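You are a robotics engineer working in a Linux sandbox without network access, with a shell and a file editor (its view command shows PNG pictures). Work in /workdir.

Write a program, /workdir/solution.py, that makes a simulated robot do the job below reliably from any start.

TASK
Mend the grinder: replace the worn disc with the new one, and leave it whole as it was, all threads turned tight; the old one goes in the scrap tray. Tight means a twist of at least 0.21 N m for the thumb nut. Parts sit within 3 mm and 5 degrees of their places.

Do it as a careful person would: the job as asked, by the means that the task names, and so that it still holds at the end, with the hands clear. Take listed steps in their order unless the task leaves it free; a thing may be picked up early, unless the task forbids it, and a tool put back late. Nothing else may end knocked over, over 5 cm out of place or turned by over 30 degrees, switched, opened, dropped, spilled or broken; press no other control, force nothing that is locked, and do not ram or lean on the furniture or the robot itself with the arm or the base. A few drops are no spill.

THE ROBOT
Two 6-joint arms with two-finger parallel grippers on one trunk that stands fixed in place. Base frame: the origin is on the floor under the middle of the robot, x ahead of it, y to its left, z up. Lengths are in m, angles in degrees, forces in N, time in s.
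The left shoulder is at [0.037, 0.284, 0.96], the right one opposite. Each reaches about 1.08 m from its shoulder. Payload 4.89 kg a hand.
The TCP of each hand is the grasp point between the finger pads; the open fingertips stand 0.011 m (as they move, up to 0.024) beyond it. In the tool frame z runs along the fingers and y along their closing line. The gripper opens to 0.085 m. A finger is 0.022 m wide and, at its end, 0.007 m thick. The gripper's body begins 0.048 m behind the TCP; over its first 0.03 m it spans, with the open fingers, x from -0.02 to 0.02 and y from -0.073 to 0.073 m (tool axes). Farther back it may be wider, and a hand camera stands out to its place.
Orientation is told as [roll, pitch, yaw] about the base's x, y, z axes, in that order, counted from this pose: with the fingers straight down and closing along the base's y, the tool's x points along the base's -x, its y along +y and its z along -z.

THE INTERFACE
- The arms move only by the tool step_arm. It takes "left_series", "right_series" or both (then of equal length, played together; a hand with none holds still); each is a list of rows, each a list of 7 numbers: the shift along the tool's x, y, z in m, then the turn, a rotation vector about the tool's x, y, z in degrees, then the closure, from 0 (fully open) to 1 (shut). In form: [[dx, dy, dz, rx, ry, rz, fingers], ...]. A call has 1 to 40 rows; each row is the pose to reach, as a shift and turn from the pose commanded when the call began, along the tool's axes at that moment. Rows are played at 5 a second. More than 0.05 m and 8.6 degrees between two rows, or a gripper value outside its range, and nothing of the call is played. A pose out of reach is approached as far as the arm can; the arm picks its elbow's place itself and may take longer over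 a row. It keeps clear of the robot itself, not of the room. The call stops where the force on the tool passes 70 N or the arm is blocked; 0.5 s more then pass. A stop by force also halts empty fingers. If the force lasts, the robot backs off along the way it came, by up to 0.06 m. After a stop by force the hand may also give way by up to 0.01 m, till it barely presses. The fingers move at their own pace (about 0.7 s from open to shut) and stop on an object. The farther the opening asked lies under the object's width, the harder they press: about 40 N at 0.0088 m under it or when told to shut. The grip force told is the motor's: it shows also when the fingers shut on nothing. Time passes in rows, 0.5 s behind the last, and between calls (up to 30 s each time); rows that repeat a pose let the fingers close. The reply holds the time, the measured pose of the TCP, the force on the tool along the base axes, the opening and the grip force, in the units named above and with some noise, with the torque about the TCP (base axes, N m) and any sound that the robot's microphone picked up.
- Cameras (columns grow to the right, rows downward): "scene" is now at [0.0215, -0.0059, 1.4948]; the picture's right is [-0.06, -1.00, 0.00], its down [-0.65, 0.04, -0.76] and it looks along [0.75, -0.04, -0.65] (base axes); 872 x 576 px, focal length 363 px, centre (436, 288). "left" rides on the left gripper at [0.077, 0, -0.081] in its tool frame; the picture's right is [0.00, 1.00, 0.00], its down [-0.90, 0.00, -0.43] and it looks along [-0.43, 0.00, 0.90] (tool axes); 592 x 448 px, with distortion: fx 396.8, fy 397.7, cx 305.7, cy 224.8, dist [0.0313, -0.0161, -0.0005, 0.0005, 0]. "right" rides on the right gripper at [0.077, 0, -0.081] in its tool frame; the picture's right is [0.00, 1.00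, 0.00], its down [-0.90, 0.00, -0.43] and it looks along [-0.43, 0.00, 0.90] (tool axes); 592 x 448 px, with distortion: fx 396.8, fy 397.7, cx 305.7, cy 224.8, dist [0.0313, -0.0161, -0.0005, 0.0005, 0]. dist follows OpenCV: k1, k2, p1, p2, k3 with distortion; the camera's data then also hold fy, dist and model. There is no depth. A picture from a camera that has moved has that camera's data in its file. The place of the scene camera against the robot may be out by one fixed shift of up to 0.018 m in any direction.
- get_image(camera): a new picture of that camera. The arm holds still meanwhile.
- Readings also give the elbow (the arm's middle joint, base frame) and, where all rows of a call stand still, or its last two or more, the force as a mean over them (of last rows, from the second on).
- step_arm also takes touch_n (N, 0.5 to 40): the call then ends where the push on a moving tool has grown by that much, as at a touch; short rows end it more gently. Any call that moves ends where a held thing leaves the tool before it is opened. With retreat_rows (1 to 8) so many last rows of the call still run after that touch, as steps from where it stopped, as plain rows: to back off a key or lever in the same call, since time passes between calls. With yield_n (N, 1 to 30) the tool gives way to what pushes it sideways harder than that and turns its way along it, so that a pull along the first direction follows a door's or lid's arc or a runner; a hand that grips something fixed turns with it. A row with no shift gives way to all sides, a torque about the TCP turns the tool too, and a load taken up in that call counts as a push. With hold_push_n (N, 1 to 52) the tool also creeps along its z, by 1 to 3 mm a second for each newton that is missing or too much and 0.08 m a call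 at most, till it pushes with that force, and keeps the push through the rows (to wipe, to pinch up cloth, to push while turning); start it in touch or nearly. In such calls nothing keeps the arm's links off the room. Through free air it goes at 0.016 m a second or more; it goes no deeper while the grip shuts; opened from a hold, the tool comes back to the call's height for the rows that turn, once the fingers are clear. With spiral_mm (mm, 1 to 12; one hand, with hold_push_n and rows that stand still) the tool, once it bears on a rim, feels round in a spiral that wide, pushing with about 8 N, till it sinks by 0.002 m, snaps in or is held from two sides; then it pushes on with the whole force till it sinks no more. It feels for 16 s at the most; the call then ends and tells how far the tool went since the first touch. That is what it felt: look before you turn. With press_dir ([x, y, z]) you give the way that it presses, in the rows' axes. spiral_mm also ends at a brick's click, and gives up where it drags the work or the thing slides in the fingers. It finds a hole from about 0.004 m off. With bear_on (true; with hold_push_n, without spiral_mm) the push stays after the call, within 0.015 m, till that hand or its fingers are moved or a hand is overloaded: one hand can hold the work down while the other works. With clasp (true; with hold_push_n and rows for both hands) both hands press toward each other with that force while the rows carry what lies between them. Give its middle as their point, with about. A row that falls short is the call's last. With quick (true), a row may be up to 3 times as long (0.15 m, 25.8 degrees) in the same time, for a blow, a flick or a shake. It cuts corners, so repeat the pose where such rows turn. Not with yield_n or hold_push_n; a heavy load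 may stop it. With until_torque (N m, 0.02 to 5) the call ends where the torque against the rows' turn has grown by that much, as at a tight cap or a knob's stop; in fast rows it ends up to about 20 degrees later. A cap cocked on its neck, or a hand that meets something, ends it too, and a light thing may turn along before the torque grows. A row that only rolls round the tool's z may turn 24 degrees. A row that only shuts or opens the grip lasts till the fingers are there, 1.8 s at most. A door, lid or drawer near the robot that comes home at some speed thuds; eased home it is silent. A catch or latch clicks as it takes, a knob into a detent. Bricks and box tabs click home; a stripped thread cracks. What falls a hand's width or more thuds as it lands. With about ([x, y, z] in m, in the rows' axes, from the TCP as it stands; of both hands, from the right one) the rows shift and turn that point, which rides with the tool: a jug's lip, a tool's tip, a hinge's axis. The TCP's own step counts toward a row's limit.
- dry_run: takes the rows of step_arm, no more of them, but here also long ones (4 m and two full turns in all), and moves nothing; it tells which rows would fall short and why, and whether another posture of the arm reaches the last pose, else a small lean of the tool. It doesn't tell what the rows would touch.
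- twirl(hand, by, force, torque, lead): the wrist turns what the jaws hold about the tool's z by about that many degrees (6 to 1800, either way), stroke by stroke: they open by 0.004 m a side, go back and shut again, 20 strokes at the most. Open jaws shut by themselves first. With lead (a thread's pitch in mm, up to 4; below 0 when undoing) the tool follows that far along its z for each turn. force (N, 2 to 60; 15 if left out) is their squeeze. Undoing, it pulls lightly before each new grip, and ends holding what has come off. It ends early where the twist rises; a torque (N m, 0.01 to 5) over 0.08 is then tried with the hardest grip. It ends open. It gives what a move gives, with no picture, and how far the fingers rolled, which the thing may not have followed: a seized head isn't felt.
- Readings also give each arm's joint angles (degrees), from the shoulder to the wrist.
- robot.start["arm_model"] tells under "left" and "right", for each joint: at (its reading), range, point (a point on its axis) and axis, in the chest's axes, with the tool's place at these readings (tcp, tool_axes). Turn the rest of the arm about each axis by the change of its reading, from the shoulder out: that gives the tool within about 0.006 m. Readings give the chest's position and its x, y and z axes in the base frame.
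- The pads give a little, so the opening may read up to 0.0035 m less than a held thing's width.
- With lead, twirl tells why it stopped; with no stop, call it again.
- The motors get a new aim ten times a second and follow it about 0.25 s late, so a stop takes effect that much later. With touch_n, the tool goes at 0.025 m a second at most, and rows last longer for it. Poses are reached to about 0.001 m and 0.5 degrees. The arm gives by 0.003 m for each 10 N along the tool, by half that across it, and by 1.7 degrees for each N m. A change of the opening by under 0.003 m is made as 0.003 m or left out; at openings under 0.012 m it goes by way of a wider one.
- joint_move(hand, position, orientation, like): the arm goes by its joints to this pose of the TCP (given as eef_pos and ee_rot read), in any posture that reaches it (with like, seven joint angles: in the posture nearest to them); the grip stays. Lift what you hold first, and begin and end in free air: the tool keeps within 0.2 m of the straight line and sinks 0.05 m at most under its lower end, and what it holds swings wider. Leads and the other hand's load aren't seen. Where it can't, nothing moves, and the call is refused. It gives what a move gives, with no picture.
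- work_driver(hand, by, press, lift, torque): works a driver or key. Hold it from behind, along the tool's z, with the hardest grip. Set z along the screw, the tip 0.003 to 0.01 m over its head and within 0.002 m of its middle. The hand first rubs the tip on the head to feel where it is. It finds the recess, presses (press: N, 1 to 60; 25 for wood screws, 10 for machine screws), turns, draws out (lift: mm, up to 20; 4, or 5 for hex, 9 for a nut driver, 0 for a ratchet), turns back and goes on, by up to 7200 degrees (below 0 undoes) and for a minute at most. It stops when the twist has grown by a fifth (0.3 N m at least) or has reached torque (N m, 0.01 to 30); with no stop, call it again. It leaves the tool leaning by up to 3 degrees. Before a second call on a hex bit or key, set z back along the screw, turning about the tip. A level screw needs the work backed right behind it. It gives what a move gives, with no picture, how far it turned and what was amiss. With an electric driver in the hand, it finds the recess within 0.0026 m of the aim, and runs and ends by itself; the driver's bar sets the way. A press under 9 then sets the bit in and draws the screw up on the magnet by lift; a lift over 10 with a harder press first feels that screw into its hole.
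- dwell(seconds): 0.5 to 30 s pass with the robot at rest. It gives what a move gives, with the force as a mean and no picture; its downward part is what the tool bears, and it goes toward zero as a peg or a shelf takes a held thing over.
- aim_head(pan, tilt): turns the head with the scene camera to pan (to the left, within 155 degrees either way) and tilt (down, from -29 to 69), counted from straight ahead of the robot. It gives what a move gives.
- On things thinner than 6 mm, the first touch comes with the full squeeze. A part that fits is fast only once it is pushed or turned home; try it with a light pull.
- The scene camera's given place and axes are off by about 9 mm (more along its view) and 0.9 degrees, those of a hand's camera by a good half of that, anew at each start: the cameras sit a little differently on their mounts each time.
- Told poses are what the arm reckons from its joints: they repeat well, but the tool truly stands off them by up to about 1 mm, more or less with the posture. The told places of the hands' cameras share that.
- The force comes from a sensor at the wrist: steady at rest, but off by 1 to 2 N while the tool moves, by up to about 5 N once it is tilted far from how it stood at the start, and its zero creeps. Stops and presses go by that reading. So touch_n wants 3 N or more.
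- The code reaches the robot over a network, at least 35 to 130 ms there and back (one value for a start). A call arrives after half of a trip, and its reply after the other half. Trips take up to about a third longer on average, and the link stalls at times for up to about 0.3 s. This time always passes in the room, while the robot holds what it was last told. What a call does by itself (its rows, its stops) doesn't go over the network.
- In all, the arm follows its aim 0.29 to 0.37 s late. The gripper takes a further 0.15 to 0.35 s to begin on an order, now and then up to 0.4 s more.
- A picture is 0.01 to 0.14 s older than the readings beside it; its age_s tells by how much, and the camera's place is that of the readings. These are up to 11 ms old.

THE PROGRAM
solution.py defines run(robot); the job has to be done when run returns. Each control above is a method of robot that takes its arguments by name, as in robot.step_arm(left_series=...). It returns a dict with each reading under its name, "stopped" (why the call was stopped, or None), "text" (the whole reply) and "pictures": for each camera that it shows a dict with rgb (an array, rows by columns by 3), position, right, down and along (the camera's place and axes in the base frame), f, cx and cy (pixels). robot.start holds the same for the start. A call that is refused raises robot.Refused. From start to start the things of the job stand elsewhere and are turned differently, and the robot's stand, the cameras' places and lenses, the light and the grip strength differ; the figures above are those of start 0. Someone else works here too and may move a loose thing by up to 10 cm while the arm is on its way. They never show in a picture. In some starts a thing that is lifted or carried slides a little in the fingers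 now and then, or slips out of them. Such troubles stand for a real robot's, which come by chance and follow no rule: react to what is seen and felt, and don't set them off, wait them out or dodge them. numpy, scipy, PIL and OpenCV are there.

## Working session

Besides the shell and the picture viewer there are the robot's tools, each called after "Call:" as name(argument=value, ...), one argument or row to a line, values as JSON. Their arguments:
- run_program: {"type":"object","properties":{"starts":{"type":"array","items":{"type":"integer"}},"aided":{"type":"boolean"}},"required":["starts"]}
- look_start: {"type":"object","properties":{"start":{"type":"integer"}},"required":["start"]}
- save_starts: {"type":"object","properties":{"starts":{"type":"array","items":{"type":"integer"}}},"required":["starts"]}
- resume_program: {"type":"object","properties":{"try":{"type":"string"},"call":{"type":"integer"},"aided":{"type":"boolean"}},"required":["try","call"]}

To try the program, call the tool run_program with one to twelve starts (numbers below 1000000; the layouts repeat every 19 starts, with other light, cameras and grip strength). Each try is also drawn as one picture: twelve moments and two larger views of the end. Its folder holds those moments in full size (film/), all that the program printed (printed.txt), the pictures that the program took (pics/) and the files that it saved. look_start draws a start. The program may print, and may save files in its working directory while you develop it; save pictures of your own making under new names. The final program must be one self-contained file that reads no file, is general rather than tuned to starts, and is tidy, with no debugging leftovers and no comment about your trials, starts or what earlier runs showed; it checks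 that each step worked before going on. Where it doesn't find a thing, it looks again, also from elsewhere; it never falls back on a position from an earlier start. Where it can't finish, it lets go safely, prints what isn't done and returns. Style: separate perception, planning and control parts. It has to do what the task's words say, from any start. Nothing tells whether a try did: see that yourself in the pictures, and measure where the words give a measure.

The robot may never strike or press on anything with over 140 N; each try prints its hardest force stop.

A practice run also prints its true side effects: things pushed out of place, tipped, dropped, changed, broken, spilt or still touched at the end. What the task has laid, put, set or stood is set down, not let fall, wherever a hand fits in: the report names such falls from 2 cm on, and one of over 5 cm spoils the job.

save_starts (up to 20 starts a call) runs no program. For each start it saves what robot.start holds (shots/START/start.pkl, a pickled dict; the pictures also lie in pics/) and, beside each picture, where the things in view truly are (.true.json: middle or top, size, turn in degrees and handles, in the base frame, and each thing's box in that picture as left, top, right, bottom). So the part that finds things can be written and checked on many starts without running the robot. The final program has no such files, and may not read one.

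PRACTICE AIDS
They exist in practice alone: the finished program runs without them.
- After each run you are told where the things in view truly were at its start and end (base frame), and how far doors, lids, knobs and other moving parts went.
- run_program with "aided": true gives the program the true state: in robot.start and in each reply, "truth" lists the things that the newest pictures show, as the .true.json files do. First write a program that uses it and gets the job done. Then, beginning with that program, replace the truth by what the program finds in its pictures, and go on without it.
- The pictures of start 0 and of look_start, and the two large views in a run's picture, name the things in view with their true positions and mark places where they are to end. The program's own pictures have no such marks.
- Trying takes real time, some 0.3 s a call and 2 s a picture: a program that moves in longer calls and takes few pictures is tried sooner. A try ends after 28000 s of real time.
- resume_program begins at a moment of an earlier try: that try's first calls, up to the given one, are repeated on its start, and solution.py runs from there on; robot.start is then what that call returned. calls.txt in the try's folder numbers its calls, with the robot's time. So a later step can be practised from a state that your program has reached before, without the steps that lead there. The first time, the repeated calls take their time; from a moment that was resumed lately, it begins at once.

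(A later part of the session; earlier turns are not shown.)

```bash
cd /workdir && wc -l dev/src/* dev/*.py dev/*.sh && cat dev/src/00* dev/src/10* dev/src/15* dev/src/20*
```

```text
    11 dev/src/00_head.py
    80 dev/src/10_geometry.py
    17 dev/src/15_robot.py
   359 dev/src/20_vision.py
    54 dev/src/25_shapes.py
    86 dev/src/30_measure.py
   205 dev/src/40_plan.py
   115 dev/src/50_arm.py
   486 dev/src/60_skills.py
    25 dev/core.py
    18 dev/data.py
    83 dev/dbg.py
    53 dev/dims.py
    21 dev/e1.py
    31 dev/e10.py
    31 dev/e11.py
    24 dev/e12.py
    44 dev/e2.py
    26 dev/e3.py
    38 dev/e4.py
    13 dev/e5.py
    18 dev/e6.py
    30 dev/e7.py
    31 dev/e8.py
    13 dev/e9.py
     4 dev/ed.py
    27 dev/geo.py
    10 dev/h.py
    13 dev/held.py
    49 dev/lib0.py
    14 dev/mont.py
    27 dev/rz.py
     2 dev/lg.sh
     3 dev/mis.sh
     2 dev/mk.sh
  2063 total
"""Mend the lap grinder: strip it, swap the worn disc for the new one, and build it up again."""

from collections import namedtuple
from functools import cached_property
from itertools import product

import cv2
import numpy as np
from scipy.spatial.transform import Rotation


# ---------------------------------------------------------------------------
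# Geometry
# ---------------------------------------------------------------------------

UP = np.array([0.0, 0.0, 1.0])
FINGERS_DOWN = np.diag([-1.0, 1.0, -1.0])


def turn(vector):
    """Rotation matrix of a rotation vector given in degrees."""
    return Rotation.from_rotvec(np.asarray(vector, float), degrees=True).as_matrix()


def turn_vector(matrix):
    return Rotation.from_matrix(matrix).as_rotvec(degrees=True)


def attitude(yaw=0.0, lean=0.0):
    """Tool axes with the fingers down, leaning `lean` degrees toward the heading `yaw`."""
    return turn([0, 0, yaw]) @ turn([0, -lean, 0]) @ FINGERS_DOWN


def heading(vector):
    return float(np.degrees(np.arctan2(vector[1], vector[0])))


def wrap(angle):
    return (angle + 180.0) % 360.0 - 180.0


def norm(vector):
    return float(np.linalg.norm(vector))


class Pose:
    """A position `p` and axes `R`."""

    def __init__(self, p=(0.0, 0.0, 0.0), R=None):
        self.p = np.array(p, float)
        self.R = np.eye(3) if R is None else np.array(R, float)

    def __mul__(self, other):
        return Pose(self.p + self.R @ other.p, self.R @ other.R)

    def inverse(self):
        return Pose(-self.R.T @ self.p, self.R.T)

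    def apply(self, points):
        return np.asarray(points, float) @ self.R.T + self.p

    def shifted(self, shift):
        return Pose(self.p + shift, self.R)

    def raised(self, height):
        return self.shifted(UP * height)

    def at_height(self, z):
        return Pose([self.p[0], self.p[1], z], self.R)

    def nudged(self, step):
        """Shifted by step[:3] (m) and turned by step[3:] (degrees), along its own axes."""
        return self * Pose(step[:3], turn(step[3:]))

    @property
    def yaw(self):
        return heading(self.R[:, 0])

    @property
    def tilt(self):
        return float(np.degrees(np.arccos(np.clip(self.R[2, 2], -1, 1))))


def upright(position, yaw=0.0):
    return Pose(position, turn([0, 0, yaw]))


def spun(angle):
    return upright((0, 0, 0), angle)


# ---------------------------------------------------------------------------
# Measures of the robot
# ---------------------------------------------------------------------------

MAX_GAP = 0.085
FINGER_HALF_WIDTH = 0.011
HAND_CAMERA = Pose([0.077, 0.0, -0.081], turn([-20.0, -20.04, 88.4]))
SHOULDER = {"left": np.array([0.06, 0.42, 0.96]), "right": np.array([0.06, -0.42, 0.96])}
MOUNT_SPREADS = [0.006] * 3 + [0.6] * 3


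def finger_tip(gap):
    """How far the fingertips stand beyond the TCP at this opening."""
    return float(np.interp(gap, [0, 0.02, 0.034, 0.047, 0.06, 0.072, 0.085],
                           [0.0242, 0.0243, 0.0234, 0.0218, 0.0193, 0.016, 0.0113]))


# ---------------------------------------------------------------------------
# Perception: cameras
# ---------------------------------------------------------------------------

def hits_box(starts, end, low, high):
    """Which of the segments from `starts` to `end` pass through the box."""
    way = end - starts
    way = np.where(np.abs(way) < 1e-9, 1e-9, way)
    a, b = (low - starts) / way, (high - starts) / way
    enter = np.maximum(np.minimum(a, b).max(axis=1), 0)
    return enter < np.minimum(np.maximum(a, b).min(axis=1), 1)


def hits_cylinder(starts, end, x, y, radius, low, high):
    """Which of the segments from `starts` to `end` pass through the upright cylinder."""
    way = end - starts
    rise = np.where(np.abs(way[:, 2]) < 1e-9, 1e-9, way[:, 2])
    a, b = (low - starts[:, 2]) / rise, (high - starts[:, 2]) / rise
    first, last = np.maximum(np.minimum(a, b), 0), np.minimum(np.maximum(a, b), 1)
    offset, flat = starts[:, :2] - [x, y], way[:, :2]
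    nearest = -(offset * flat).sum(axis=1) / ((flat ** 2).sum(axis=1) + 1e-12)
    nearest = np.minimum(np.maximum(nearest, first), last)
    return (first < last) & (np.linalg.norm(offset + flat * nearest[:, None], axis=1) < radius)


class Mount:
    """How a camera truly sits against its told pose."""

    def __init__(self):
        self.error = Pose()
        self.known = False


class View:
    """One picture, the camera that took it and, for a hand camera, the hand."""

    DIRECTIONS = 8

    def __init__(self, picture, mount, tool=None, gap=None):
        self.rgb = np.ascontiguousarray(picture["rgb"])
        self.height, self.width = self.rgb.shape[:2]
        axes = np.column_stack([picture["right"], picture["down"], picture["along"]])
        self.told = Pose(picture["position"], Rotation.from_matrix(axes).as_matrix())
        if tool is not None:
            tool = Pose(tool.p, self.told.R @ HAND_CAMERA.R.T)
            self.told = tool * HAND_CAMERA
        self.focal = np.array([picture["f"], picture.get("fy", picture["f"])], float)
        self.centre = np.array([picture["cx"], picture["cy"]], float)
        self.dist = np.array(picture.get("dist", np.zeros(5)), float)
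        self.mount, self.tool, self.gap = mount, tool, gap
        scaled = self.rgb.astype(np.float32) / 255
        self.lab = cv2.GaussianBlur(cv2.cvtColor(scaled, cv2.COLOR_RGB2Lab), (0, 0), 0.7)

    @property
    def camera(self):
        return self.told * self.mount.error

    def project(self, points):
        camera = self.camera
        local = (np.asarray(points) - camera.p) @ camera.R
        depth = np.maximum(local[..., 2], 1e-3)
        x, y = np.clip(local[..., 0] / depth, -2, 2), np.clip(local[..., 1] / depth, -2, 2)
        k1, k2, p1, p2, k3 = self.dist
        r2 = x * x + y * y
        gain = 1 + r2 * (k1 + r2 * (k2 + r2 * k3))
        u = x * gain + 2 * p1 * x * y + p2 * (r2 + 2 * x * x)
        v = y * gain + 2 * p2 * x * y + p1 * (r2 + 2 * y * y)
        return np.stack([u, v], axis=-1) * self.focal + self.centre

    def pixel_size(self, point):
        return norm(point - self.camera.p) / self.focal[0]

    def inside(self, pixels, margin=3):
        u, v = pixels[..., 0], pixels[..., 1]
        return (u > margin) & (v > margin) & (u < self.width - 1 - margin) & (v < self.height - 1 - margin)

    def cells(self, pixels):
        """Row and column indices of pixels."""
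        return (np.clip(pixels[..., 1] + 0.5, 0, self.height - 1).astype(int),
                np.clip(pixels[..., 0] + 0.5, 0, self.width - 1).astype(int))

    def sample(self, image, pixels):
        """Values of `image` at an array of pixels with at least two dimensions."""
        pixels = pixels.astype(np.float32)
        return cv2.remap(image, pixels[..., 0], pixels[..., 1], cv2.INTER_LINEAR,
                         borderMode=cv2.BORDER_REPLICATE)

    def behind_fingers(self, points):
        hidden = np.zeros(len(points), bool)
        if self.tool is None:
            return hidden
        back = self.tool.inverse()
        points, eye = back.apply(points), back.apply(self.camera.p)
        slack = 0.001 if self.mount.known else 0.006
        inner, tip = self.gap / 2, finger_tip(self.gap)
        boxes = [((-0.011, inner + 0.001, -0.1), (0.011, inner + 0.008, tip)),
                 ((-0.008, inner + 0.001, -0.1), (0.008, inner + 0.017, tip - 0.004)),
                 ((-0.018, max(inner - 0.01, 0), -0.1), (0.018, 0.075, tip - 0.04))]
        for low, high in boxes:
            for mirror in ([1, 1, 1], [1, -1, 1]):
                hidden |= hits_box(points * mirror, eye * mirror,
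                                   np.array(low) - slack, np.array(high) + slack)
        return hidden

    @cached_property
    def unhidden(self):
        """The pixels that show the room rather than the fingers."""
        rows, columns = np.mgrid[2:self.height:4, 2:self.width:4]
        flat = (np.column_stack([columns.ravel(), rows.ravel()]) - self.centre) / self.focal
        far = self.camera.apply(np.column_stack([flat, np.ones(len(flat))]))
        hidden = self.behind_fingers(far).reshape(rows.shape).astype(np.uint8)
        return cv2.resize(hidden, (self.width, self.height), interpolation=cv2.INTER_NEAREST) == 0

    def tint(self, hue):
        """A map from 0 to 1 of how plainly each pixel has this hue."""
        a, b = self.lab[..., 1], self.lab[..., 2]
        along = a * np.cos(np.radians(hue)) + b * np.sin(np.radians(hue))
        aside = b * np.cos(np.radians(hue)) - a * np.sin(np.radians(hue))
        return np.clip((along - np.abs(aside) - 7) / 7, 0, 1)

    @cached_property
    def contrast(self):
        """For each edge direction, a map from 0 to 1 of how plain an edge is."""
        smooth = cv2.GaussianBlur(self.lab, (0, 0), 0.8)
        du = cv2.Sobel(smooth, cv2.CV_32F, 1, 0, scale=1 / 8)
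        dv = cv2.Sobel(smooth, cv2.CV_32F, 0, 1, scale=1 / 8)
        whole = np.sqrt((du * du + dv * dv).sum(axis=2))
        maps = []
        for angle in np.arange(self.DIRECTIONS) * np.pi / self.DIRECTIONS:
            slope = du * np.float32(np.cos(angle)) + dv * np.float32(np.sin(angle))
            across = np.linalg.norm(slope, axis=2)
            maps.append((across / (whole + 1e-3)) ** 4 * across / (across + 1.5))
        return np.array(maps)


# ---------------------------------------------------------------------------
# Perception: edge models, and how they are found and fitted in pictures
# ---------------------------------------------------------------------------

NEAR, FAR = 1, -1
LEAST_SCORE, LEAST_SUPPORT, GOOD_SUPPORT = 0.25, 0.45, 0.9


class Edges:
    """Points along edges of a part with their tangents; where `facing` is given,
    a point shows only from that side."""

    def __init__(self, points, tangents, facing=None):
        self.points, self.tangents = points, tangents
        self.facing = np.zeros_like(points) if facing is None else facing


def rim(radius, z, half=0, x=0.0):
    """A circular edge: all of it, or its NEAR or FAR half."""
    angles = np.linspace(0, 2 * np.pi, int(np.clip(radius * 3000, 32, 120)), endpoint=False)
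    out = np.column_stack([np.cos(angles), np.sin(angles), 0 * angles])
    return Edges(out * radius + [x, 0, z], np.cross(UP, out), out * half)


def square(side, z, half=0, x=0.0):
    """A square edge without its corners."""
    along = np.linspace(-0.38, 0.38, int(np.clip(side * 400, 6, 20)))[:, None] * side
    outs = np.array([(1, 0, 0), (0, 1, 0), (-1, 0, 0), (0, -1, 0)], float)
    points = [out * side / 2 + along * np.cross(UP, out) + [x, 0, z] for out in outs]
    outs = np.repeat(outs, len(along), axis=0)
    return Edges(np.vstack(points), np.cross(UP, outs), outs * half)


class Shape:
    """Model of a thing. `solids` are cylinders (x, y, radius, low, high) that hide what is behind;
    `blocks` are rounded boxes (x, y, half length, half width, radius, top) to keep clear of;
    `paint` is a hue with points that show it; `period` is the turn after which the thing
    looks the same (0: round); `pieces` are simpler shapes to search for in its stead, one by one."""

    def __init__(self, edges, solids=(), blocks=(), paint=None, period=0, pieces=()):
        self.points = np.vstack([edge.points for edge in edges])
        self.tangents = np.vstack([edge.tangents for edge in edges])
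        self.facing = np.vstack([edge.facing for edge in edges])
        self.solids, self.blocks, self.paint = solids, blocks, paint
        self.period, self.pieces = period, pieces


class Body:
    """A shape at a pose."""

    def __init__(self, shape, pose, name=""):
        self.shape, self.pose, self.name = shape, pose, name
        self.support = 0.0

    def hides(self, points, eye):
        back = self.pose.inverse()
        points, eye = back.apply(points), back.apply(eye)
        hidden = np.zeros(len(points), bool)
        for solid in self.shape.solids:
            hidden |= hits_cylinder(points, eye, *solid)
        return hidden

    def outline(self, view, others=()):
        """The edge points that show in the view (part's frame), their pixels and normals."""
        shape, eye = self.shape, view.camera.p
        points = self.pose.apply(shape.points)
        pixels = view.project(points)
        sight = eye - points
        sight /= np.linalg.norm(sight, axis=1, keepdims=True)
        facing = shape.facing @ self.pose.R.T
        shows = view.inside(pixels) & ~view.behind_fingers(points)
        shows &= ~facing.any(axis=1) | ((facing * sight).sum(axis=1) > 0.05)
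        for body in (self, *others):
            shows &= ~body.hides(points + sight * 0.002, eye)
        along = view.project(points + shape.tangents @ self.pose.R.T * 1e-4) - pixels
        along /= np.linalg.norm(along, axis=1, keepdims=True) + 1e-12
        return shape.points[shows], pixels[shows], along[shows, ::-1] * [1, -1]


def edge_scores(view, shape, axes, places):
    """How plainly the shape's edges show in the view, for each of the places."""
    keep = np.linspace(0, len(shape.points) - 1, min(len(shape.points), 90)).astype(int)
    offsets, tangents, facing = (a[keep] @ axes.T for a in (shape.points, shape.tangents, shape.facing))
    scores = []
    for some in np.array_split(places, len(places) // 1500 + 1):
        points = offsets + some[:, None]
        pixels = view.project(points)
        along = view.project(points + tangents * 1e-4) - pixels
        angles = np.arctan2(-along[..., 0], along[..., 1])
        layers = np.round(angles / np.pi * View.DIRECTIONS).astype(int) % View.DIRECTIONS
        rows, columns = view.cells(pixels)
        due = (facing * (view.camera.p - points)).sum(axis=2) >= 0
        shown = due & view.inside(pixels) & view.unhidden[rows, columns]
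        plain = (view.contrast[layers, rows, columns] * shown).sum(axis=1)
        scores.append(plain / np.maximum(shown.sum(axis=1), 0.7 * due.sum(axis=1)))
    return np.concatenate(scores)


def paint_shares(view, shape, axes, places):
    """How much of the shape's painted surface shows its hue, for each of the places."""
    hue, points = shape.paint
    pixels = view.project(points @ axes.T + places[:, None])
    rows, columns = view.cells(pixels)
    shown = view.inside(pixels) & view.unhidden[rows, columns]
    return (view.tint(hue)[rows, columns] * shown).sum(axis=1) / np.maximum(shown.sum(axis=1), len(points) / 2)


def search(view, body, span, rises=(0.0,), allowed=None):
    """Slide and turn the body over a level grid to where it shows best; returns that score."""
    shape, start = body.shape, body.pose
    if shape.pieces:
        first, second = (Body(piece, start) for piece in shape.pieces)
        score = search(view, first, span, rises, allowed)
        second.pose = first.pose
        score = min(score, search(view, second, 0.002))
        body.pose = second.pose
        return score
    step = 1.5 * view.pixel_size(start.p)
    ticks = np.arange(-np.ceil(span / step), np.ceil(span / step) + 1) * step
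    places = start.p + np.stack(np.meshgrid(ticks, ticks, rises), axis=-1).reshape(-1, 3)
    places = places[view.inside(view.project(places), margin=-20)]
    if allowed is not None:
        places = places[allowed(places)]
    if shape.paint is not None and len(places):
        shares = paint_shares(view, shape, start.R, places)
        places = places[shares > max(0.35, shares.max() - 0.35)]
    if not len(places):
        return 0.0
    notch = np.degrees(step / np.linalg.norm(shape.points[:, :2], axis=1).max()) * 1.5
    best = 0.0
    for angle in np.arange(-shape.period / 2, shape.period / 2, notch) if shape.period else [0.0]:
        axes = turn([0, 0, angle]) @ start.R
        scores = edge_scores(view, shape, axes, places)
        if scores.max() > best:
            best, body.pose = float(scores.max()), Pose(places[scores.argmax()], axes)
    return best


class Matches:
    """The picture's edges that lie within `reach` pixels of a body's outline."""

    def __init__(self, view, body, others, reach):
        self.view, self.body = view, body
        self.local, pixels, self.normals = body.outline(view, [b for b in others if b is not body])
        if not len(pixels):
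            self.targets, self.weights = pixels, np.zeros(0)
            return
        ticks = np.arange(-reach - 1, reach + 1.01, 0.5)
        line = pixels[:, None] + self.normals[:, None] * ticks[:, None]
        aside = self.normals[:, None, ::-1] * [1, -1]
        profile = sum(view.sample(view.lab, line + aside * k) for k in (-1, 0, 1)) / 3
        slope = np.linalg.norm(profile[:, 2:] - profile[:, :-2], axis=2)
        left, middle, right = slope[:, :-2], slope[:, 1:-1], slope[:, 2:]
        ticks = ticks[2:-2]
        plain = middle / (middle + 4) * ((middle >= left) & (middle >= right) & (middle > 0.8))
        best = (plain * np.exp(-0.5 * (ticks / reach) ** 2)).argmax(axis=1)
        left, middle, right, plain = (a[np.arange(len(best)), best] for a in (left, middle, right, plain))
        fine = np.clip(0.25 * (right - left) / (2 * middle - left - right + 1e-6), -0.25, 0.25)
        self.targets = pixels + self.normals * (ticks[best] + fine)[:, None]
        self.weights = plain

    def errors(self):
        pixels = self.view.project(self.body.pose.apply(self.local))
        return ((pixels - self.targets) * self.normals).sum(axis=1)


class Unknown:
    """A pose (an attribute of `owner`) that a fit may change, with how far it is
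    expected to be off along (m) and about (degrees) its own axes; 0 holds an axis."""

    def __init__(self, owner, spreads, attribute="pose"):
        self.owner, self.attribute = owner, attribute
        self.start = getattr(owner, attribute)
        self.spreads = np.array(spreads, float)
        self.free = np.flatnonzero(self.spreads)

    def set(self, values):
        step = np.zeros(6)
        step[self.free] = values * self.spreads[self.free]
        setattr(self.owner, self.attribute, self.start.nudged(step))


def fit(views, bodies, unknowns, others=(), reaches=(4, 3, 2, 1.5, 1.5)):
    """Adjust the unknowns till the bodies' edges lie on those of the pictures.
    Leaves in each body the share of its outline that found an edge."""
    splits = np.cumsum([len(unknown.free) for unknown in unknowns])
    values = np.zeros(splits[-1])

    def errors(trial):
        for unknown, part in zip(unknowns, np.split(trial, splits[:-1])):
            unknown.set(part)
        return np.concatenate([match.errors() for match in matches])

    for reach in reaches:
        matches = [Matches(view, body, [*bodies, *others], reach) for view in views for body in bodies]
        plain = np.concatenate([match.weights for match in matches])
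        base = errors(values)
        slopes = np.column_stack([(errors(values + step) - base) / 1e-3
                                  for step in np.eye(len(values)) * 1e-3])
        change = np.zeros(len(values))
        for _ in range(6):
            weights = plain / (1 + ((base + slopes @ change) / (0.35 * reach)) ** 2) ** 2
            weighted = slopes.T * weights
            change = -np.linalg.solve(weighted @ slopes + np.eye(len(values)), weighted @ base + values)
        values = values + change
        errors(values)
    for body in bodies:
        found = np.concatenate([(match.weights > 0.2) & (np.abs(match.errors()) < 1.0)
                                for match in matches if match.body is body])
        body.support = found.sum() / max(len(found), 24)


def detect(view, body, span, others=(), rises=(0.0,), allowed=None, rise_spread=0.0007):
    """Look for a body within `span` of its pose, which stays as it was if the body isn't found."""
    before = body.pose
    if search(view, body, span, rises, allowed) > LEAST_SCORE:
        spreads = [0.005, 0.005, rise_spread, 0, 0, 5 if body.shape.period else 0]
        fit([view], [body], [Unknown(body, spreads)], others, reaches=(3, 2, 1.5, 1.5))
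        if body.support > LEAST_SUPPORT:
            return True
    body.pose = before
    return False
```

```bash
cd /workdir && cat dev/src/25* dev/src/30*
```

```text
# ---------------------------------------------------------------------------
# Perception: the models of the things. Each has its origin in the middle of its foot;
# the grinder's is on the spindle's flange, with x toward the feeder's post.
# ---------------------------------------------------------------------------

BLUE, GREEN, RED = -92, 144, 35
POST = 0.098
SOCKET = 0.052
TRAY_FLOOR = 0.004


def post(radius, top, x=0.0):
    """A round block."""
    return x, 0.0, 0.0, 0.0, radius, top


def disc_shape(paint):
    return Shape([rim(0.05, 0.007), rim(0.019, 0.024), rim(0.0189, 0.007, NEAR), rim(0.0063, 0.023)],
                 solids=[(0, 0, 0.049, 0, 0.0065), (0, 0, 0.0185, 0, 0.0235)],
                 blocks=[post(0.05, 0.007), post(0.02, 0.024)], paint=paint)


WORN_DISC = disc_shape(None)
NEW_DISC = disc_shape((GREEN, rim(0.04, 0.007).points[::8]))
WASHER = Shape([rim(0.01655, 0.009), rim(0.0173, 0.0083, NEAR), rim(0.0173, 0.0007, NEAR),
                rim(0.00745, 0.009), rim(0.00645, 0.0079, FAR)],
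               solids=[(0, 0, 0.016, 0, 0.008)], blocks=[post(0.0175, 0.009)])
NUT = Shape([rim(0.01395, 0.018), rim(0.0147, 0.0007, NEAR)],
            solids=[(0, 0, 0.0135, 0, 0.0175)], blocks=[post(0.015, 0.018)])
GUARD = Shape([rim(0.044, 0.04), rim(0.047, 0.04), rim(0.0804, 0.0086)],
              solids=[(0, 0, 0.046, 0.02, 0.0395)],
              blocks=[post(0.0805, 0.01), post(0.066, 0.024), post(0.047, 0.04)],
              paint=(BLUE, rim(0.066, 0.016).points[::8]))
BOTTLE = Shape([rim(0.0159, 0.061), rim(0.0158, 0.052, NEAR), rim(0.0229, 0.0018, NEAR)],
               paint=(BLUE, rim(0.009, 0.061).points[::4]))
BRACKET = Shape([square(0.02, 0.028, x=SOCKET)], period=360)
FEEDER = Shape([BOTTLE, BRACKET],
               solids=[(0, 0, 0.022, 0, 0.046), (0, 0, 0.015, 0, 0.0605), (SOCKET, 0, 0.0095, 0, 0.0275)],
               blocks=[post(0.024, 0.061), (0.04, 0, 0.022, 0.01, 0, 0.028), (0, -0.028, 0, 0, 0.007, 0.02)],
               period=360, pieces=(BOTTLE, BRACKET))
TRAY = Shape([square(0.15, 0.028), square(0.1447, 0.028), square(0.15, 0.0, NEAR)],
             blocks=[(0, 0, 0.075, 0.075, 0, TRAY_FLOOR),
                     *((x, 0, 0.002, 0.075, 0, 0.028) for x in (-0.073, 0.073)),
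                     *((0, y, 0.075, 0.002, 0, 0.028) for y in (-0.073, 0.073))],
             paint=(RED, rim(0.064, 0.016).points[::8]), period=90)

BOWL_EDGES = [rim(0.08, 0.006), rim(0.076, 0.0048, NEAR), rim(0.0762, -0.01, FAR)]
GRINDER_BLOCKS = [(0.008, 0, 0.107, 0.085, 0, -0.012), post(0.08, 0.006), post(0.006, 0.045),
                  (POST, 0, 0.008, 0.008, 0, 0.084)]
BARE_GRINDER = Shape([*BOWL_EDGES, rim(0.022, 0.0003), rim(0.003, 0.045)],
                     solids=[(0, 0, 0.006, 0, 0.03)], blocks=GRINDER_BLOCKS)
OPEN_GRINDER = Shape([*BOWL_EDGES, rim(0.01395, 0.051)], solids=[(0, 0, 0.0135, 0, 0.0505)])


# ---------------------------------------------------------------------------
# Perception: measurements for the job
# ---------------------------------------------------------------------------

def calibrate(views, guard, nut, feeder):
    """From views of the whole grinder, find both how the camera is mounted and where the parts are."""
    mount, slopes, sights = views[0].mount, [], []
    for view in views:
        seen = Body(guard.shape, guard.pose)
        if detect(view, seen, 0.03, rises=np.linspace(-0.02, 0.02, 11), rise_spread=0.005):
            slopes.append(np.hstack([np.eye(3), -view.camera.R]))
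            sights.append(seen.pose.p)
    if len(sights) < 3:
        return False
    slopes.append(np.hstack([np.zeros((3, 3)), 0.1 * np.eye(3)]))
    sights.append(np.zeros(3))
    place, offset = np.split(np.linalg.lstsq(np.vstack(slopes), np.concatenate(sights), rcond=None)[0], 2)
    guard.pose, mount.error = Pose(place), mount.error * Pose(offset)
    fit(views, [guard], [Unknown(mount, MOUNT_SPREADS, "error"), Unknown(guard, [0.005] * 3 + [0] * 3)],
        reaches=(6, 4, 3, 2))
    mount.known = True
    bottle = Body(BOTTLE, guard.pose.raised(feeder.seat.p[2]))
    if not any(detect(view, bottle, 0.06, rise_spread=0.002) for view in views):
        return False
    nut.pose = guard.pose * nut.seat
    feeder.pose = upright(bottle.pose.p, heading(bottle.pose.p - guard.pose.p))
    fit(views, [guard, nut, feeder],
        [Unknown(mount, MOUNT_SPREADS, "error"), Unknown(guard, [0.003] * 3 + [0] * 3),
         Unknown(nut, [0.002] * 3 + [0] * 3), Unknown(feeder, [0.003] * 3 + [1, 3, 3])])
    return min(guard.support, nut.support, feeder.support) > LEAST_SUPPORT


def grinder_pose(guard, nut, feeder):
    """The grinder's frame, from the parts that sit on it."""
    socket = feeder.pose.apply([SOCKET, 0, 0.014])
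    return upright([*nut.pose.p[:2], guard.pose.p[2]], heading(socket - nut.pose.p))


def measure_held(view, part, others):
    """Fit a part that is in the fingers, where it can slide and swivel between the pads."""
    start, best = part.pose, None
    pads = view.tool * Pose([0, 0, 0.016])
    slides = sorted(product((0, -0.003, 0.003), (0, 0.003, 0.006, 0.01, -0.003), (0, -7, 7, -15, 15, -26, 26)),
                    key=lambda slide: norm(np.divide(slide, (0.003, 0.003, 7))))
    for x, z, angle in slides:
        part.pose = pads * Pose([x, 0, z], turn([0, angle, 0])) * pads.inverse() * start
        scale = 0.001 / view.pixel_size(part.pose.apply(part.shape.points).mean(axis=0))
        reaches = (4, 3, 2, 1.5, 1.5) if best is None else (3 * scale, 2 * scale, 4, 3, 2, 1.5)
        fit([view], [part], [Unknown(part, [0.002, 0.0004, 0.002, 0.5, 3, 0.5 * bool(part.shape.period)])],
            others, reaches)
        if best is None or part.support > best[0] + 0.03:
            best = part.support, part.pose
        if best[0] > GOOD_SUPPORT:
            break
    part.support, part.pose = best
    if part.support < LEAST_SUPPORT:
        part.pose = start
    return part.support >= LEAST_SUPPORT


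class BareTable:
    """Where the table top shows bare in a picture, round about a frame that lies on it."""

    CELL, HALF = 0.005, np.array([0.35, 0.8])

    def __init__(self, view, frame):
        self.frame = frame
        x, y = np.meshgrid(*(np.arange(-half, half, self.CELL) for half in self.HALF), indexing="ij")
        pixels = view.project(frame.apply(np.stack([x, y, 0 * x], axis=-1)))
        lab = cv2.GaussianBlur(view.sample(view.lab, pixels), (0, 0), 0.8)
        beside = (np.abs(x) < 0.1) & (np.abs(y) < 0.5) & view.inside(pixels)
        off = lab - np.median(lab[beside], axis=0)
        slope = np.sqrt(sum(np.square(np.gradient(lab, axis=axis)).sum(axis=2) for axis in (0, 1)))
        plain = (slope < 1.6) & (np.abs(off[..., 0]) < 18) & (np.linalg.norm(off[..., 1:], axis=2) < 7)
        _, patches = cv2.connectedComponents((plain & view.inside(pixels)).astype(np.uint8), connectivity=4)
        counts = np.bincount(patches[beside], minlength=patches.max() + 1)
        bare = (patches > 0) & (counts[patches] > 0.1 * beside.sum())
        self.distances = cv2.distanceTransform(np.pad(bare, 1).astype(np.uint8), cv2.DIST_L2, 5)[1:-1, 1:-1]

    def room(self, places):
        """The distance from each place to the nearest thing or edge."""
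        cells = np.round((self.frame.inverse().apply(places)[:, :2] + self.HALF) / self.CELL).astype(int)
        cells = np.clip(cells, 0, np.array(self.distances.shape) - 1)
        return self.distances[cells[:, 0], cells[:, 1]] * self.CELL
```

```bash
cd /workdir && cat dev/src/40* dev/src/50*
```

```text
# ---------------------------------------------------------------------------
# Planning: the parts, and what is known of the bench
# ---------------------------------------------------------------------------

TABLE_GUESS = 0.74
FLANGE_HEIGHT = 0.062
NUT_HEIGHT = 0.018
PITCH, THREAD = 0.00125, 0.0084


class Grip(namedtuple("Grip", "width opening low high x y", defaults=(0.0, 0.0))):
    """How a part is held: by upright faces `width` apart, from the height `low` to `high`,
    at (x, y) in its frame."""

    def pose(self, lean, flank=1):
        """The tool's pose in the part's frame."""
        axes, slant = attitude(0, lean), np.radians(lean)
        tips = [self.x + np.tan(slant) * (self.high - self.low) / 2, self.y * flank,
                self.low + FINGER_HALF_WIDTH * np.sin(slant)]
        return Pose(tips - axes[:, 2] * finger_tip(self.width), axes)


class Part(Body):
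    """A part that the robot handles. `seat` is its place in the grinder's frame;
    let go there, it hangs from its grip by `sag` degrees."""

    def __init__(self, name, shape, grip, seat, sag=0.0):
        super().__init__(shape, None, name)
        self.grip, self.seat = grip, Pose(seat)
        self.sag = Pose([grip.x - 0.01, 0, 0], turn([0, -sag, 0])) * Pose([0.01 - grip.x, 0, 0])
        self.height = max(block[5] for block in shape.blocks)
        self.radius = max(np.hypot(abs(x) + length, abs(y) + width) + radius
                          for x, y, length, width, radius, _ in shape.blocks)
        grid = np.array(list(product(np.arange(-0.09, 0.091, 0.006), repeat=2)))
        covered = np.min([block_distances(block, grid) for block in shape.blocks], axis=0) < 0.001
        self.underside = np.pad(grid[covered], ((0, 0), (0, 1)))


def block_distances(block, points):
    """Level distances from points (in the block's frame) to a block."""
    x, y, length, width, radius, _ = block
    beyond = np.maximum(np.abs(points[..., :2] - [x, y]) - [length, width], 0)
    return np.linalg.norm(beyond, axis=-1) - radius


class Bench:
    """Where everything was last seen."""

    def __init__(self):
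        hub = Grip(0.0392, 0.058, 0.01, 0.024)
        self.worn = Part("worn disc", WORN_DISC, hub, (0, 0, 0))
        self.new = Part("new disc", NEW_DISC, hub, (0, 0, 0))
        self.washer = Part("clamp washer", WASHER, Grip(0.0352, 0.052, 0.0025, 0.009), (0, 0, 0.024))
        self.nut = Part("thumb nut", NUT, Grip(0.0297, 0.046, 0.003, 0.018), (0, 0, 0.033))
        self.guard = Part("splash guard", GUARD, Grip(0.0047, 0.02, 0.028, 0.04, y=0.0455), (0, 0, 0))
        self.feeder = Part("drip feeder", FEEDER, Grip(0.02, 0.04, 0.007, 0.028, x=SOCKET),
                           (POST - SOCKET, 0, 0.058), sag=2.0)
        self.tray = Body(TRAY, None, "scrap tray")
        self.grinder = Body(BARE_GRINDER, None)
        self.bare_table = None

    @property
    def table(self):
        return self.grinder.pose.p[2] - FLANGE_HEIGHT

    def things(self, but=None):
        every = (self.grinder, self.tray, self.worn, self.new, self.washer, self.nut, self.guard, self.feeder)
        return [thing for thing in every if thing is not but and thing.pose is not None]

    def blocks(self, points, but=None):
        """For each block on the bench, its level distances from the points and its top."""
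        for thing in self.things(but):
            local = upright(thing.pose.p, thing.pose.yaw).inverse().apply(points)
            for block in thing.shape.blocks:
                yield block_distances(block, local), thing.pose.p[2] + block[5]

    def heights(self, points, but=None, margin=0.005):
        """The height of what stands at or right beside each point."""
        heights = np.full(len(points), self.table)
        for distances, top in self.blocks(points, but):
            heights[(distances < margin) & (heights < top)] = top
        return heights

    def room(self, places, but=None):
        """The level distance from each place to the nearest thing."""
        return np.min([distances for distances, _ in self.blocks(places, but)], axis=0)

    def on_spindle(self, part):
        return norm((part.pose.p - self.grinder.pose.p)[:2]) < 0.004

    def in_tray(self, part):
        x, y, z = self.tray.pose.inverse().apply(part.pose.p)
        return max(abs(x), abs(y)) < 0.075 - part.radius and abs(z - TRAY_FLOOR) < 0.004


# ---------------------------------------------------------------------------
# Planning: reach, viewpoints, grips, ways and places
# ---------------------------------------------------------------------------

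LEANS = (0, 5, 10, 15, 20)
Plan = namedtuple("Plan", "cost side held goal")


def reach_left(side, tool):
    """How far the arm is from being stretched out with its tool at this pose (m)."""
    wrist = tool.p - 0.242 * tool.R[:, 2] - SHOULDER[side]
    outward = 1 if side == "left" else -1
    swing = heading(wrist) + outward * np.degrees(np.arcsin(min(1, 0.133 / norm(wrist[:2]))))
    forward, across = turn([0, 0, swing])[:, 0], turn([0, 0, swing])[:, 1]
    link = np.cross(tool.R[:, 2], across)
    end = wrist - 0.1 * link / norm(link)
    return 0.817 - float(np.hypot(end @ forward, end[2]))


def reaches(side, tool):
    return reach_left(side, tool) > 0.008


def viewpoint(side, point, distance, yaw=0.0, lean=0.0):
    """A tool pose whose camera looks at `point` from this far, leaning more if the reach needs it."""
    for more in range(0, 31, 5):
        axes = attitude(yaw, lean + more)
        pose = Pose(point - axes @ (HAND_CAMERA.p + HAND_CAMERA.R[:, 2] * distance), axes)
        if reaches(side, pose):
            return pose
    return None


def hand_underside(gap):
    """Points on the hand that meet things first, in the tool's frame."""
    inner, tip = gap / 2, finger_tip(gap)
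    levels = [((-0.011, 0, 0.011), (inner, inner + 0.007), tip),
              ((-0.008, 0, 0.008), (inner + 0.015,), tip - 0.012),
              ((-0.02, -0.01, 0, 0.01, 0.02), np.arange(inner, inner + 0.04, 0.008), tip - 0.045),
              (np.arange(-0.03, 0.11, 0.01), np.arange(0.005, 0.05, 0.01), -0.052)]
    return np.array([(x, y * sign, z) for xs, ys, z in levels for x, y, sign in product(xs, ys, (1, -1))])


def headroom(bench, tool, points, but=None):
    """How far the points (tool's frame) stand above what is under them."""
    points = tool.apply(points)
    return float((points[:, 2] - bench.heights(points, but)).min())


def fits(bench, side, part, tool):
    """Whether the open hand has reach and room at this pose round the part."""
    return (reaches(side, tool) and reaches(side, tool.raised(0.07))
            and headroom(bench, tool, hand_underside(part.grip.opening), part) > 0)


def plan_grip(bench, side, part, goal, leans=LEANS, goal_yaw=None):
    """The best grip with which this hand can take the part to the goal, or None.
    A round part may be gripped from any side and set down turned, or at the tool's `goal_yaw`."""
    outward = 1 if side == "left" else -1
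    turns = [0] if part.shape.period else range(-90, 91, 15)
    plans = []
    for lean, flank in product(leans, (outward, -outward) if part.grip.y else (outward,)):
        if plans and min(plan.cost for plan in plans) <= lean:
            break
        grip, ends = part.grip.pose(lean, flank), []
        for place in (part.pose, goal):
            spins = [spin if part.shape.period else spin - place.yaw for spin in turns]
            ends.append([(spin, wrap(place.yaw + spin)) for spin in spins
                         if fits(bench, side, part, place * spun(spin) * grip)])
        for (spin, first), (end_spin, last) in product(*ends):
            twist = abs(wrap(end_spin - spin)) if goal_yaw is None else 2 * abs(last - goal_yaw)
            cost = lean + 0.1 * (abs(first) + abs(last)) + 0.3 * twist + 3 * (flank != outward)
            plans.append(Plan(cost, side, (spun(spin) * grip).inverse(), goal * spun(end_spin - spin)))
    return min(plans, key=lambda plan: plan.cost, default=None)


def parking_place(bench, side, part, shunned=()):
    """A bare place on the table beside the grinder, as near as can be, or None."""
    grid = np.array(list(product(np.arange(-0.12, 0.101 - part.radius, 0.01), np.arange(-0.6, 0.601, 0.01),
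                                 [-FLANGE_HEIGHT])))
    places = bench.grinder.pose.apply(grid)
    room = np.minimum(bench.bare_table.room(places), bench.room(places, but=part))
    for place in shunned:
        room = np.minimum(room, np.linalg.norm(places - place, axis=1) - 0.03)
    spare = room - max(part.radius, 0.035)
    across = grid[:, 1] * (1 if side == "left" else -1) < 0
    costs = np.linalg.norm(grid[:, :2], axis=1) + 0.15 * across - 3 * np.minimum(spare, 0.055)
    for index in np.argsort(costs):
        if spare[index] > 0.03:
            place = upright(places[index], bench.grinder.pose.yaw)
            if reach_left(side, (place * part.grip.pose(0)).raised(0.15)) > 0.04:
                return place
    return None


def route(bench, start, end, points, clearance, floor, but=None):
    """Tool poses from `start` to `end` that keep the points (tool's frame) `clearance` above all things
    and `floor` above the table."""
    shift, twist = end.p - start.p, turn_vector(end.R @ start.R.T)
    count = int(max(np.ceil(norm(shift[:2]) / 0.02), np.ceil(norm(twist) / 8), 1))
    poses = [Pose(start.p + shift * k / count, turn(twist * k / count) @ start.R) for k in range(count + 1)]
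    needs = np.array([pose.p[2] + max(clearance - headroom(bench, pose, points, but),
                                      bench.table + floor - pose.apply(points)[:, 2].min()) for pose in poses])
    needs = np.max([needs, np.r_[needs[1:], needs[-1]], np.r_[needs[0], needs[:-1]]], axis=0)
    needs[0], needs[-1] = max(needs[0], start.p[2]), max(needs[-1], end.p[2])
    steps = np.arange(count + 1)
    heights = (needs - 0.025 * np.abs(steps[:, None] - steps)).max(axis=1)
    return [pose.at_height(z) for pose, z in zip(poses, heights)] + [end]


# ---------------------------------------------------------------------------
# Control: one arm
# ---------------------------------------------------------------------------

class Mishap(Exception):
    """A step went wrong, and may be tried again."""


class Stuck(Exception):
    """The job can't go on."""


class Arm:
    """Moves one hand through absolute poses and keeps its readings. The robot takes steps from
    the pose last commanded, so that pose (`aim`) is kept track of, with a `doubt` for each axis."""

    def __init__(self, robot, side):
        self.robot, self.side = robot, side
        self.mount = Mount()
        self.home = Pose([0.42, 0.55 if side == "left" else -0.55, 1.05], attitude())
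        model = robot.start["arm_model"][side]
        self.wrist_sense = np.sign(np.dot(model["axis"][-1], model["tool_axes"][2]))
        self.read(robot.start)
        self.aim, self.doubt = self.pose, np.full(6, 0.5)
        self.closure = 1.0 if self.squeeze > 5 else float(np.clip(1 - self.gap / MAX_GAP, 0, 1))

    def read(self, reply):
        axes = Rotation.from_euler("xyz", reply[self.side + "_ee_rot"], degrees=True).as_matrix()
        self.pose = Pose(reply[self.side + "_eef_pos"], axes @ FINGERS_DOWN)
        self.twist = reply[self.side + "_ft_torque"][2]
        self.gap = reply[self.side + "_finger_gap"]
        self.squeeze = reply[self.side + "_finger_force"]
        self.wrist = reply[self.side + "_joint angles"][-1] * self.wrist_sense

    def play(self, steps, **options):
        """One call; `steps` are shifts and turns from the present aim. True if it ran to its end."""
        rows = [[*map(float, step), self.closure] for step in steps]
        reply = self.robot.step_arm(**{self.side + "_series": rows}, **options)
        self.read(reply)
        whole = not reply["stopped"] and "out of reach" not in reply["text"]
        if whole and "hold_push_n" not in options:
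            self.aim = self.aim.nudged(steps[-1])
        elif "on the row's line" in (reply["stopped"] or ""):
            self.aim = self.reached(steps)
            self.doubt += [0.1, 0.1, 2.0, 0.1, 0.1, 0.1]
        else:
            self.aim, self.doubt = self.pose, np.full(6, 2.0)
        return whole

    def reached(self, steps):
        """The pose on the path of `steps` that is nearest to where the tool stands."""
        path = np.vstack([np.zeros(6), steps])
        where = np.linspace(0, len(steps), 20 * len(steps) + 1)
        fine = np.column_stack([np.interp(where, np.arange(len(path)), axis) for axis in path.T])
        here = self.aim.inverse() * self.pose
        angles = (Rotation.from_rotvec(fine[:, 3:], degrees=True).inv() * Rotation.from_matrix(here.R)).magnitude()
        return self.aim.nudged(fine[(((fine[:, :3] - here.p) ** 2).sum(axis=1) + (0.1 * angles) ** 2).argmin()])

    def move(self, *goals, pace=0.035, rest=0, **options):
        """Go straight through the goals, `pace` m a row. True if the last one was reached."""
        path, last = [], self.aim
        for goal in goals:
            shift, twist = goal.p - last.p, turn_vector(goal.R @ last.R.T)
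            count = int(max(1, np.ceil(norm(shift) / pace), np.ceil(norm(twist) / 8.2)))
            path += [Pose(last.p + shift * k / count, turn(twist * k / count) @ last.R)
                     for k in range(1, count + 1)]
            last = goal
        path += [last] * rest
        for first in range(0, len(path), 40):
            back = self.aim.inverse()
            local = [back * pose for pose in path[first:first + 40]]
            if not self.play([np.r_[pose.p, turn_vector(pose.R)] for pose in local], **options):
                return False
        return True

    def travel(self, *goals, rest=2):
        """A move through free air, which also trues up the reckoning of the commanded pose."""
        far = norm(goals[-1].p - self.aim.p) > 0.03
        if not self.move(*goals, rest=rest):
            raise Mishap(f"the {self.side} arm was stopped on its way")
        if far and rest:
            gain = self.doubt / (self.doubt + 1)
            off = np.r_[self.pose.p - self.aim.p, turn_vector(self.pose.R @ self.aim.R.T)] * gain
            self.aim = Pose(self.aim.p + off[:3], turn(off[3:]) @ self.aim.R)
            self.doubt *= 1 - gain

    def touches(self, goal, force=4.0, pace=0.004):
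        """Go toward the goal with care. True if something was met on the way."""
        return not self.move(goal, pace=pace, touch_n=force)

    def feel_for_hole(self):
        """Press down lightly and circle till what is held sinks."""
        self.play([np.zeros(6)] * 5, hold_push_n=6, spiral_mm=4, press_dir=(self.aim.R.T @ -UP).tolist())

    def roll(self, angle, pitch=0.0, **options):
        """Turn about the tool's own axis (above 0: screwing in), following a thread of this pitch."""
        count = int(np.ceil(abs(angle) / 24)) or 1
        whole = np.array([0, 0, pitch * angle / 360, 0, 0, angle])
        return self.play([whole * k / count for k in range(1, count + 1)], **options)

    def open(self, gap=MAX_GAP):
        closure = float(np.clip(1 - gap / MAX_GAP, 0, 1))
        if closure != self.closure:
            self.closure = closure
            self.play([np.zeros(6)])

    def shut(self):
        self.closure = 1.0
        self.play([np.zeros(6)] * 2)

    def look(self):
        picture = self.robot.get_image(camera=self.side)["pictures"][self.side]
        return View(picture, self.mount, self.pose, self.gap)
```

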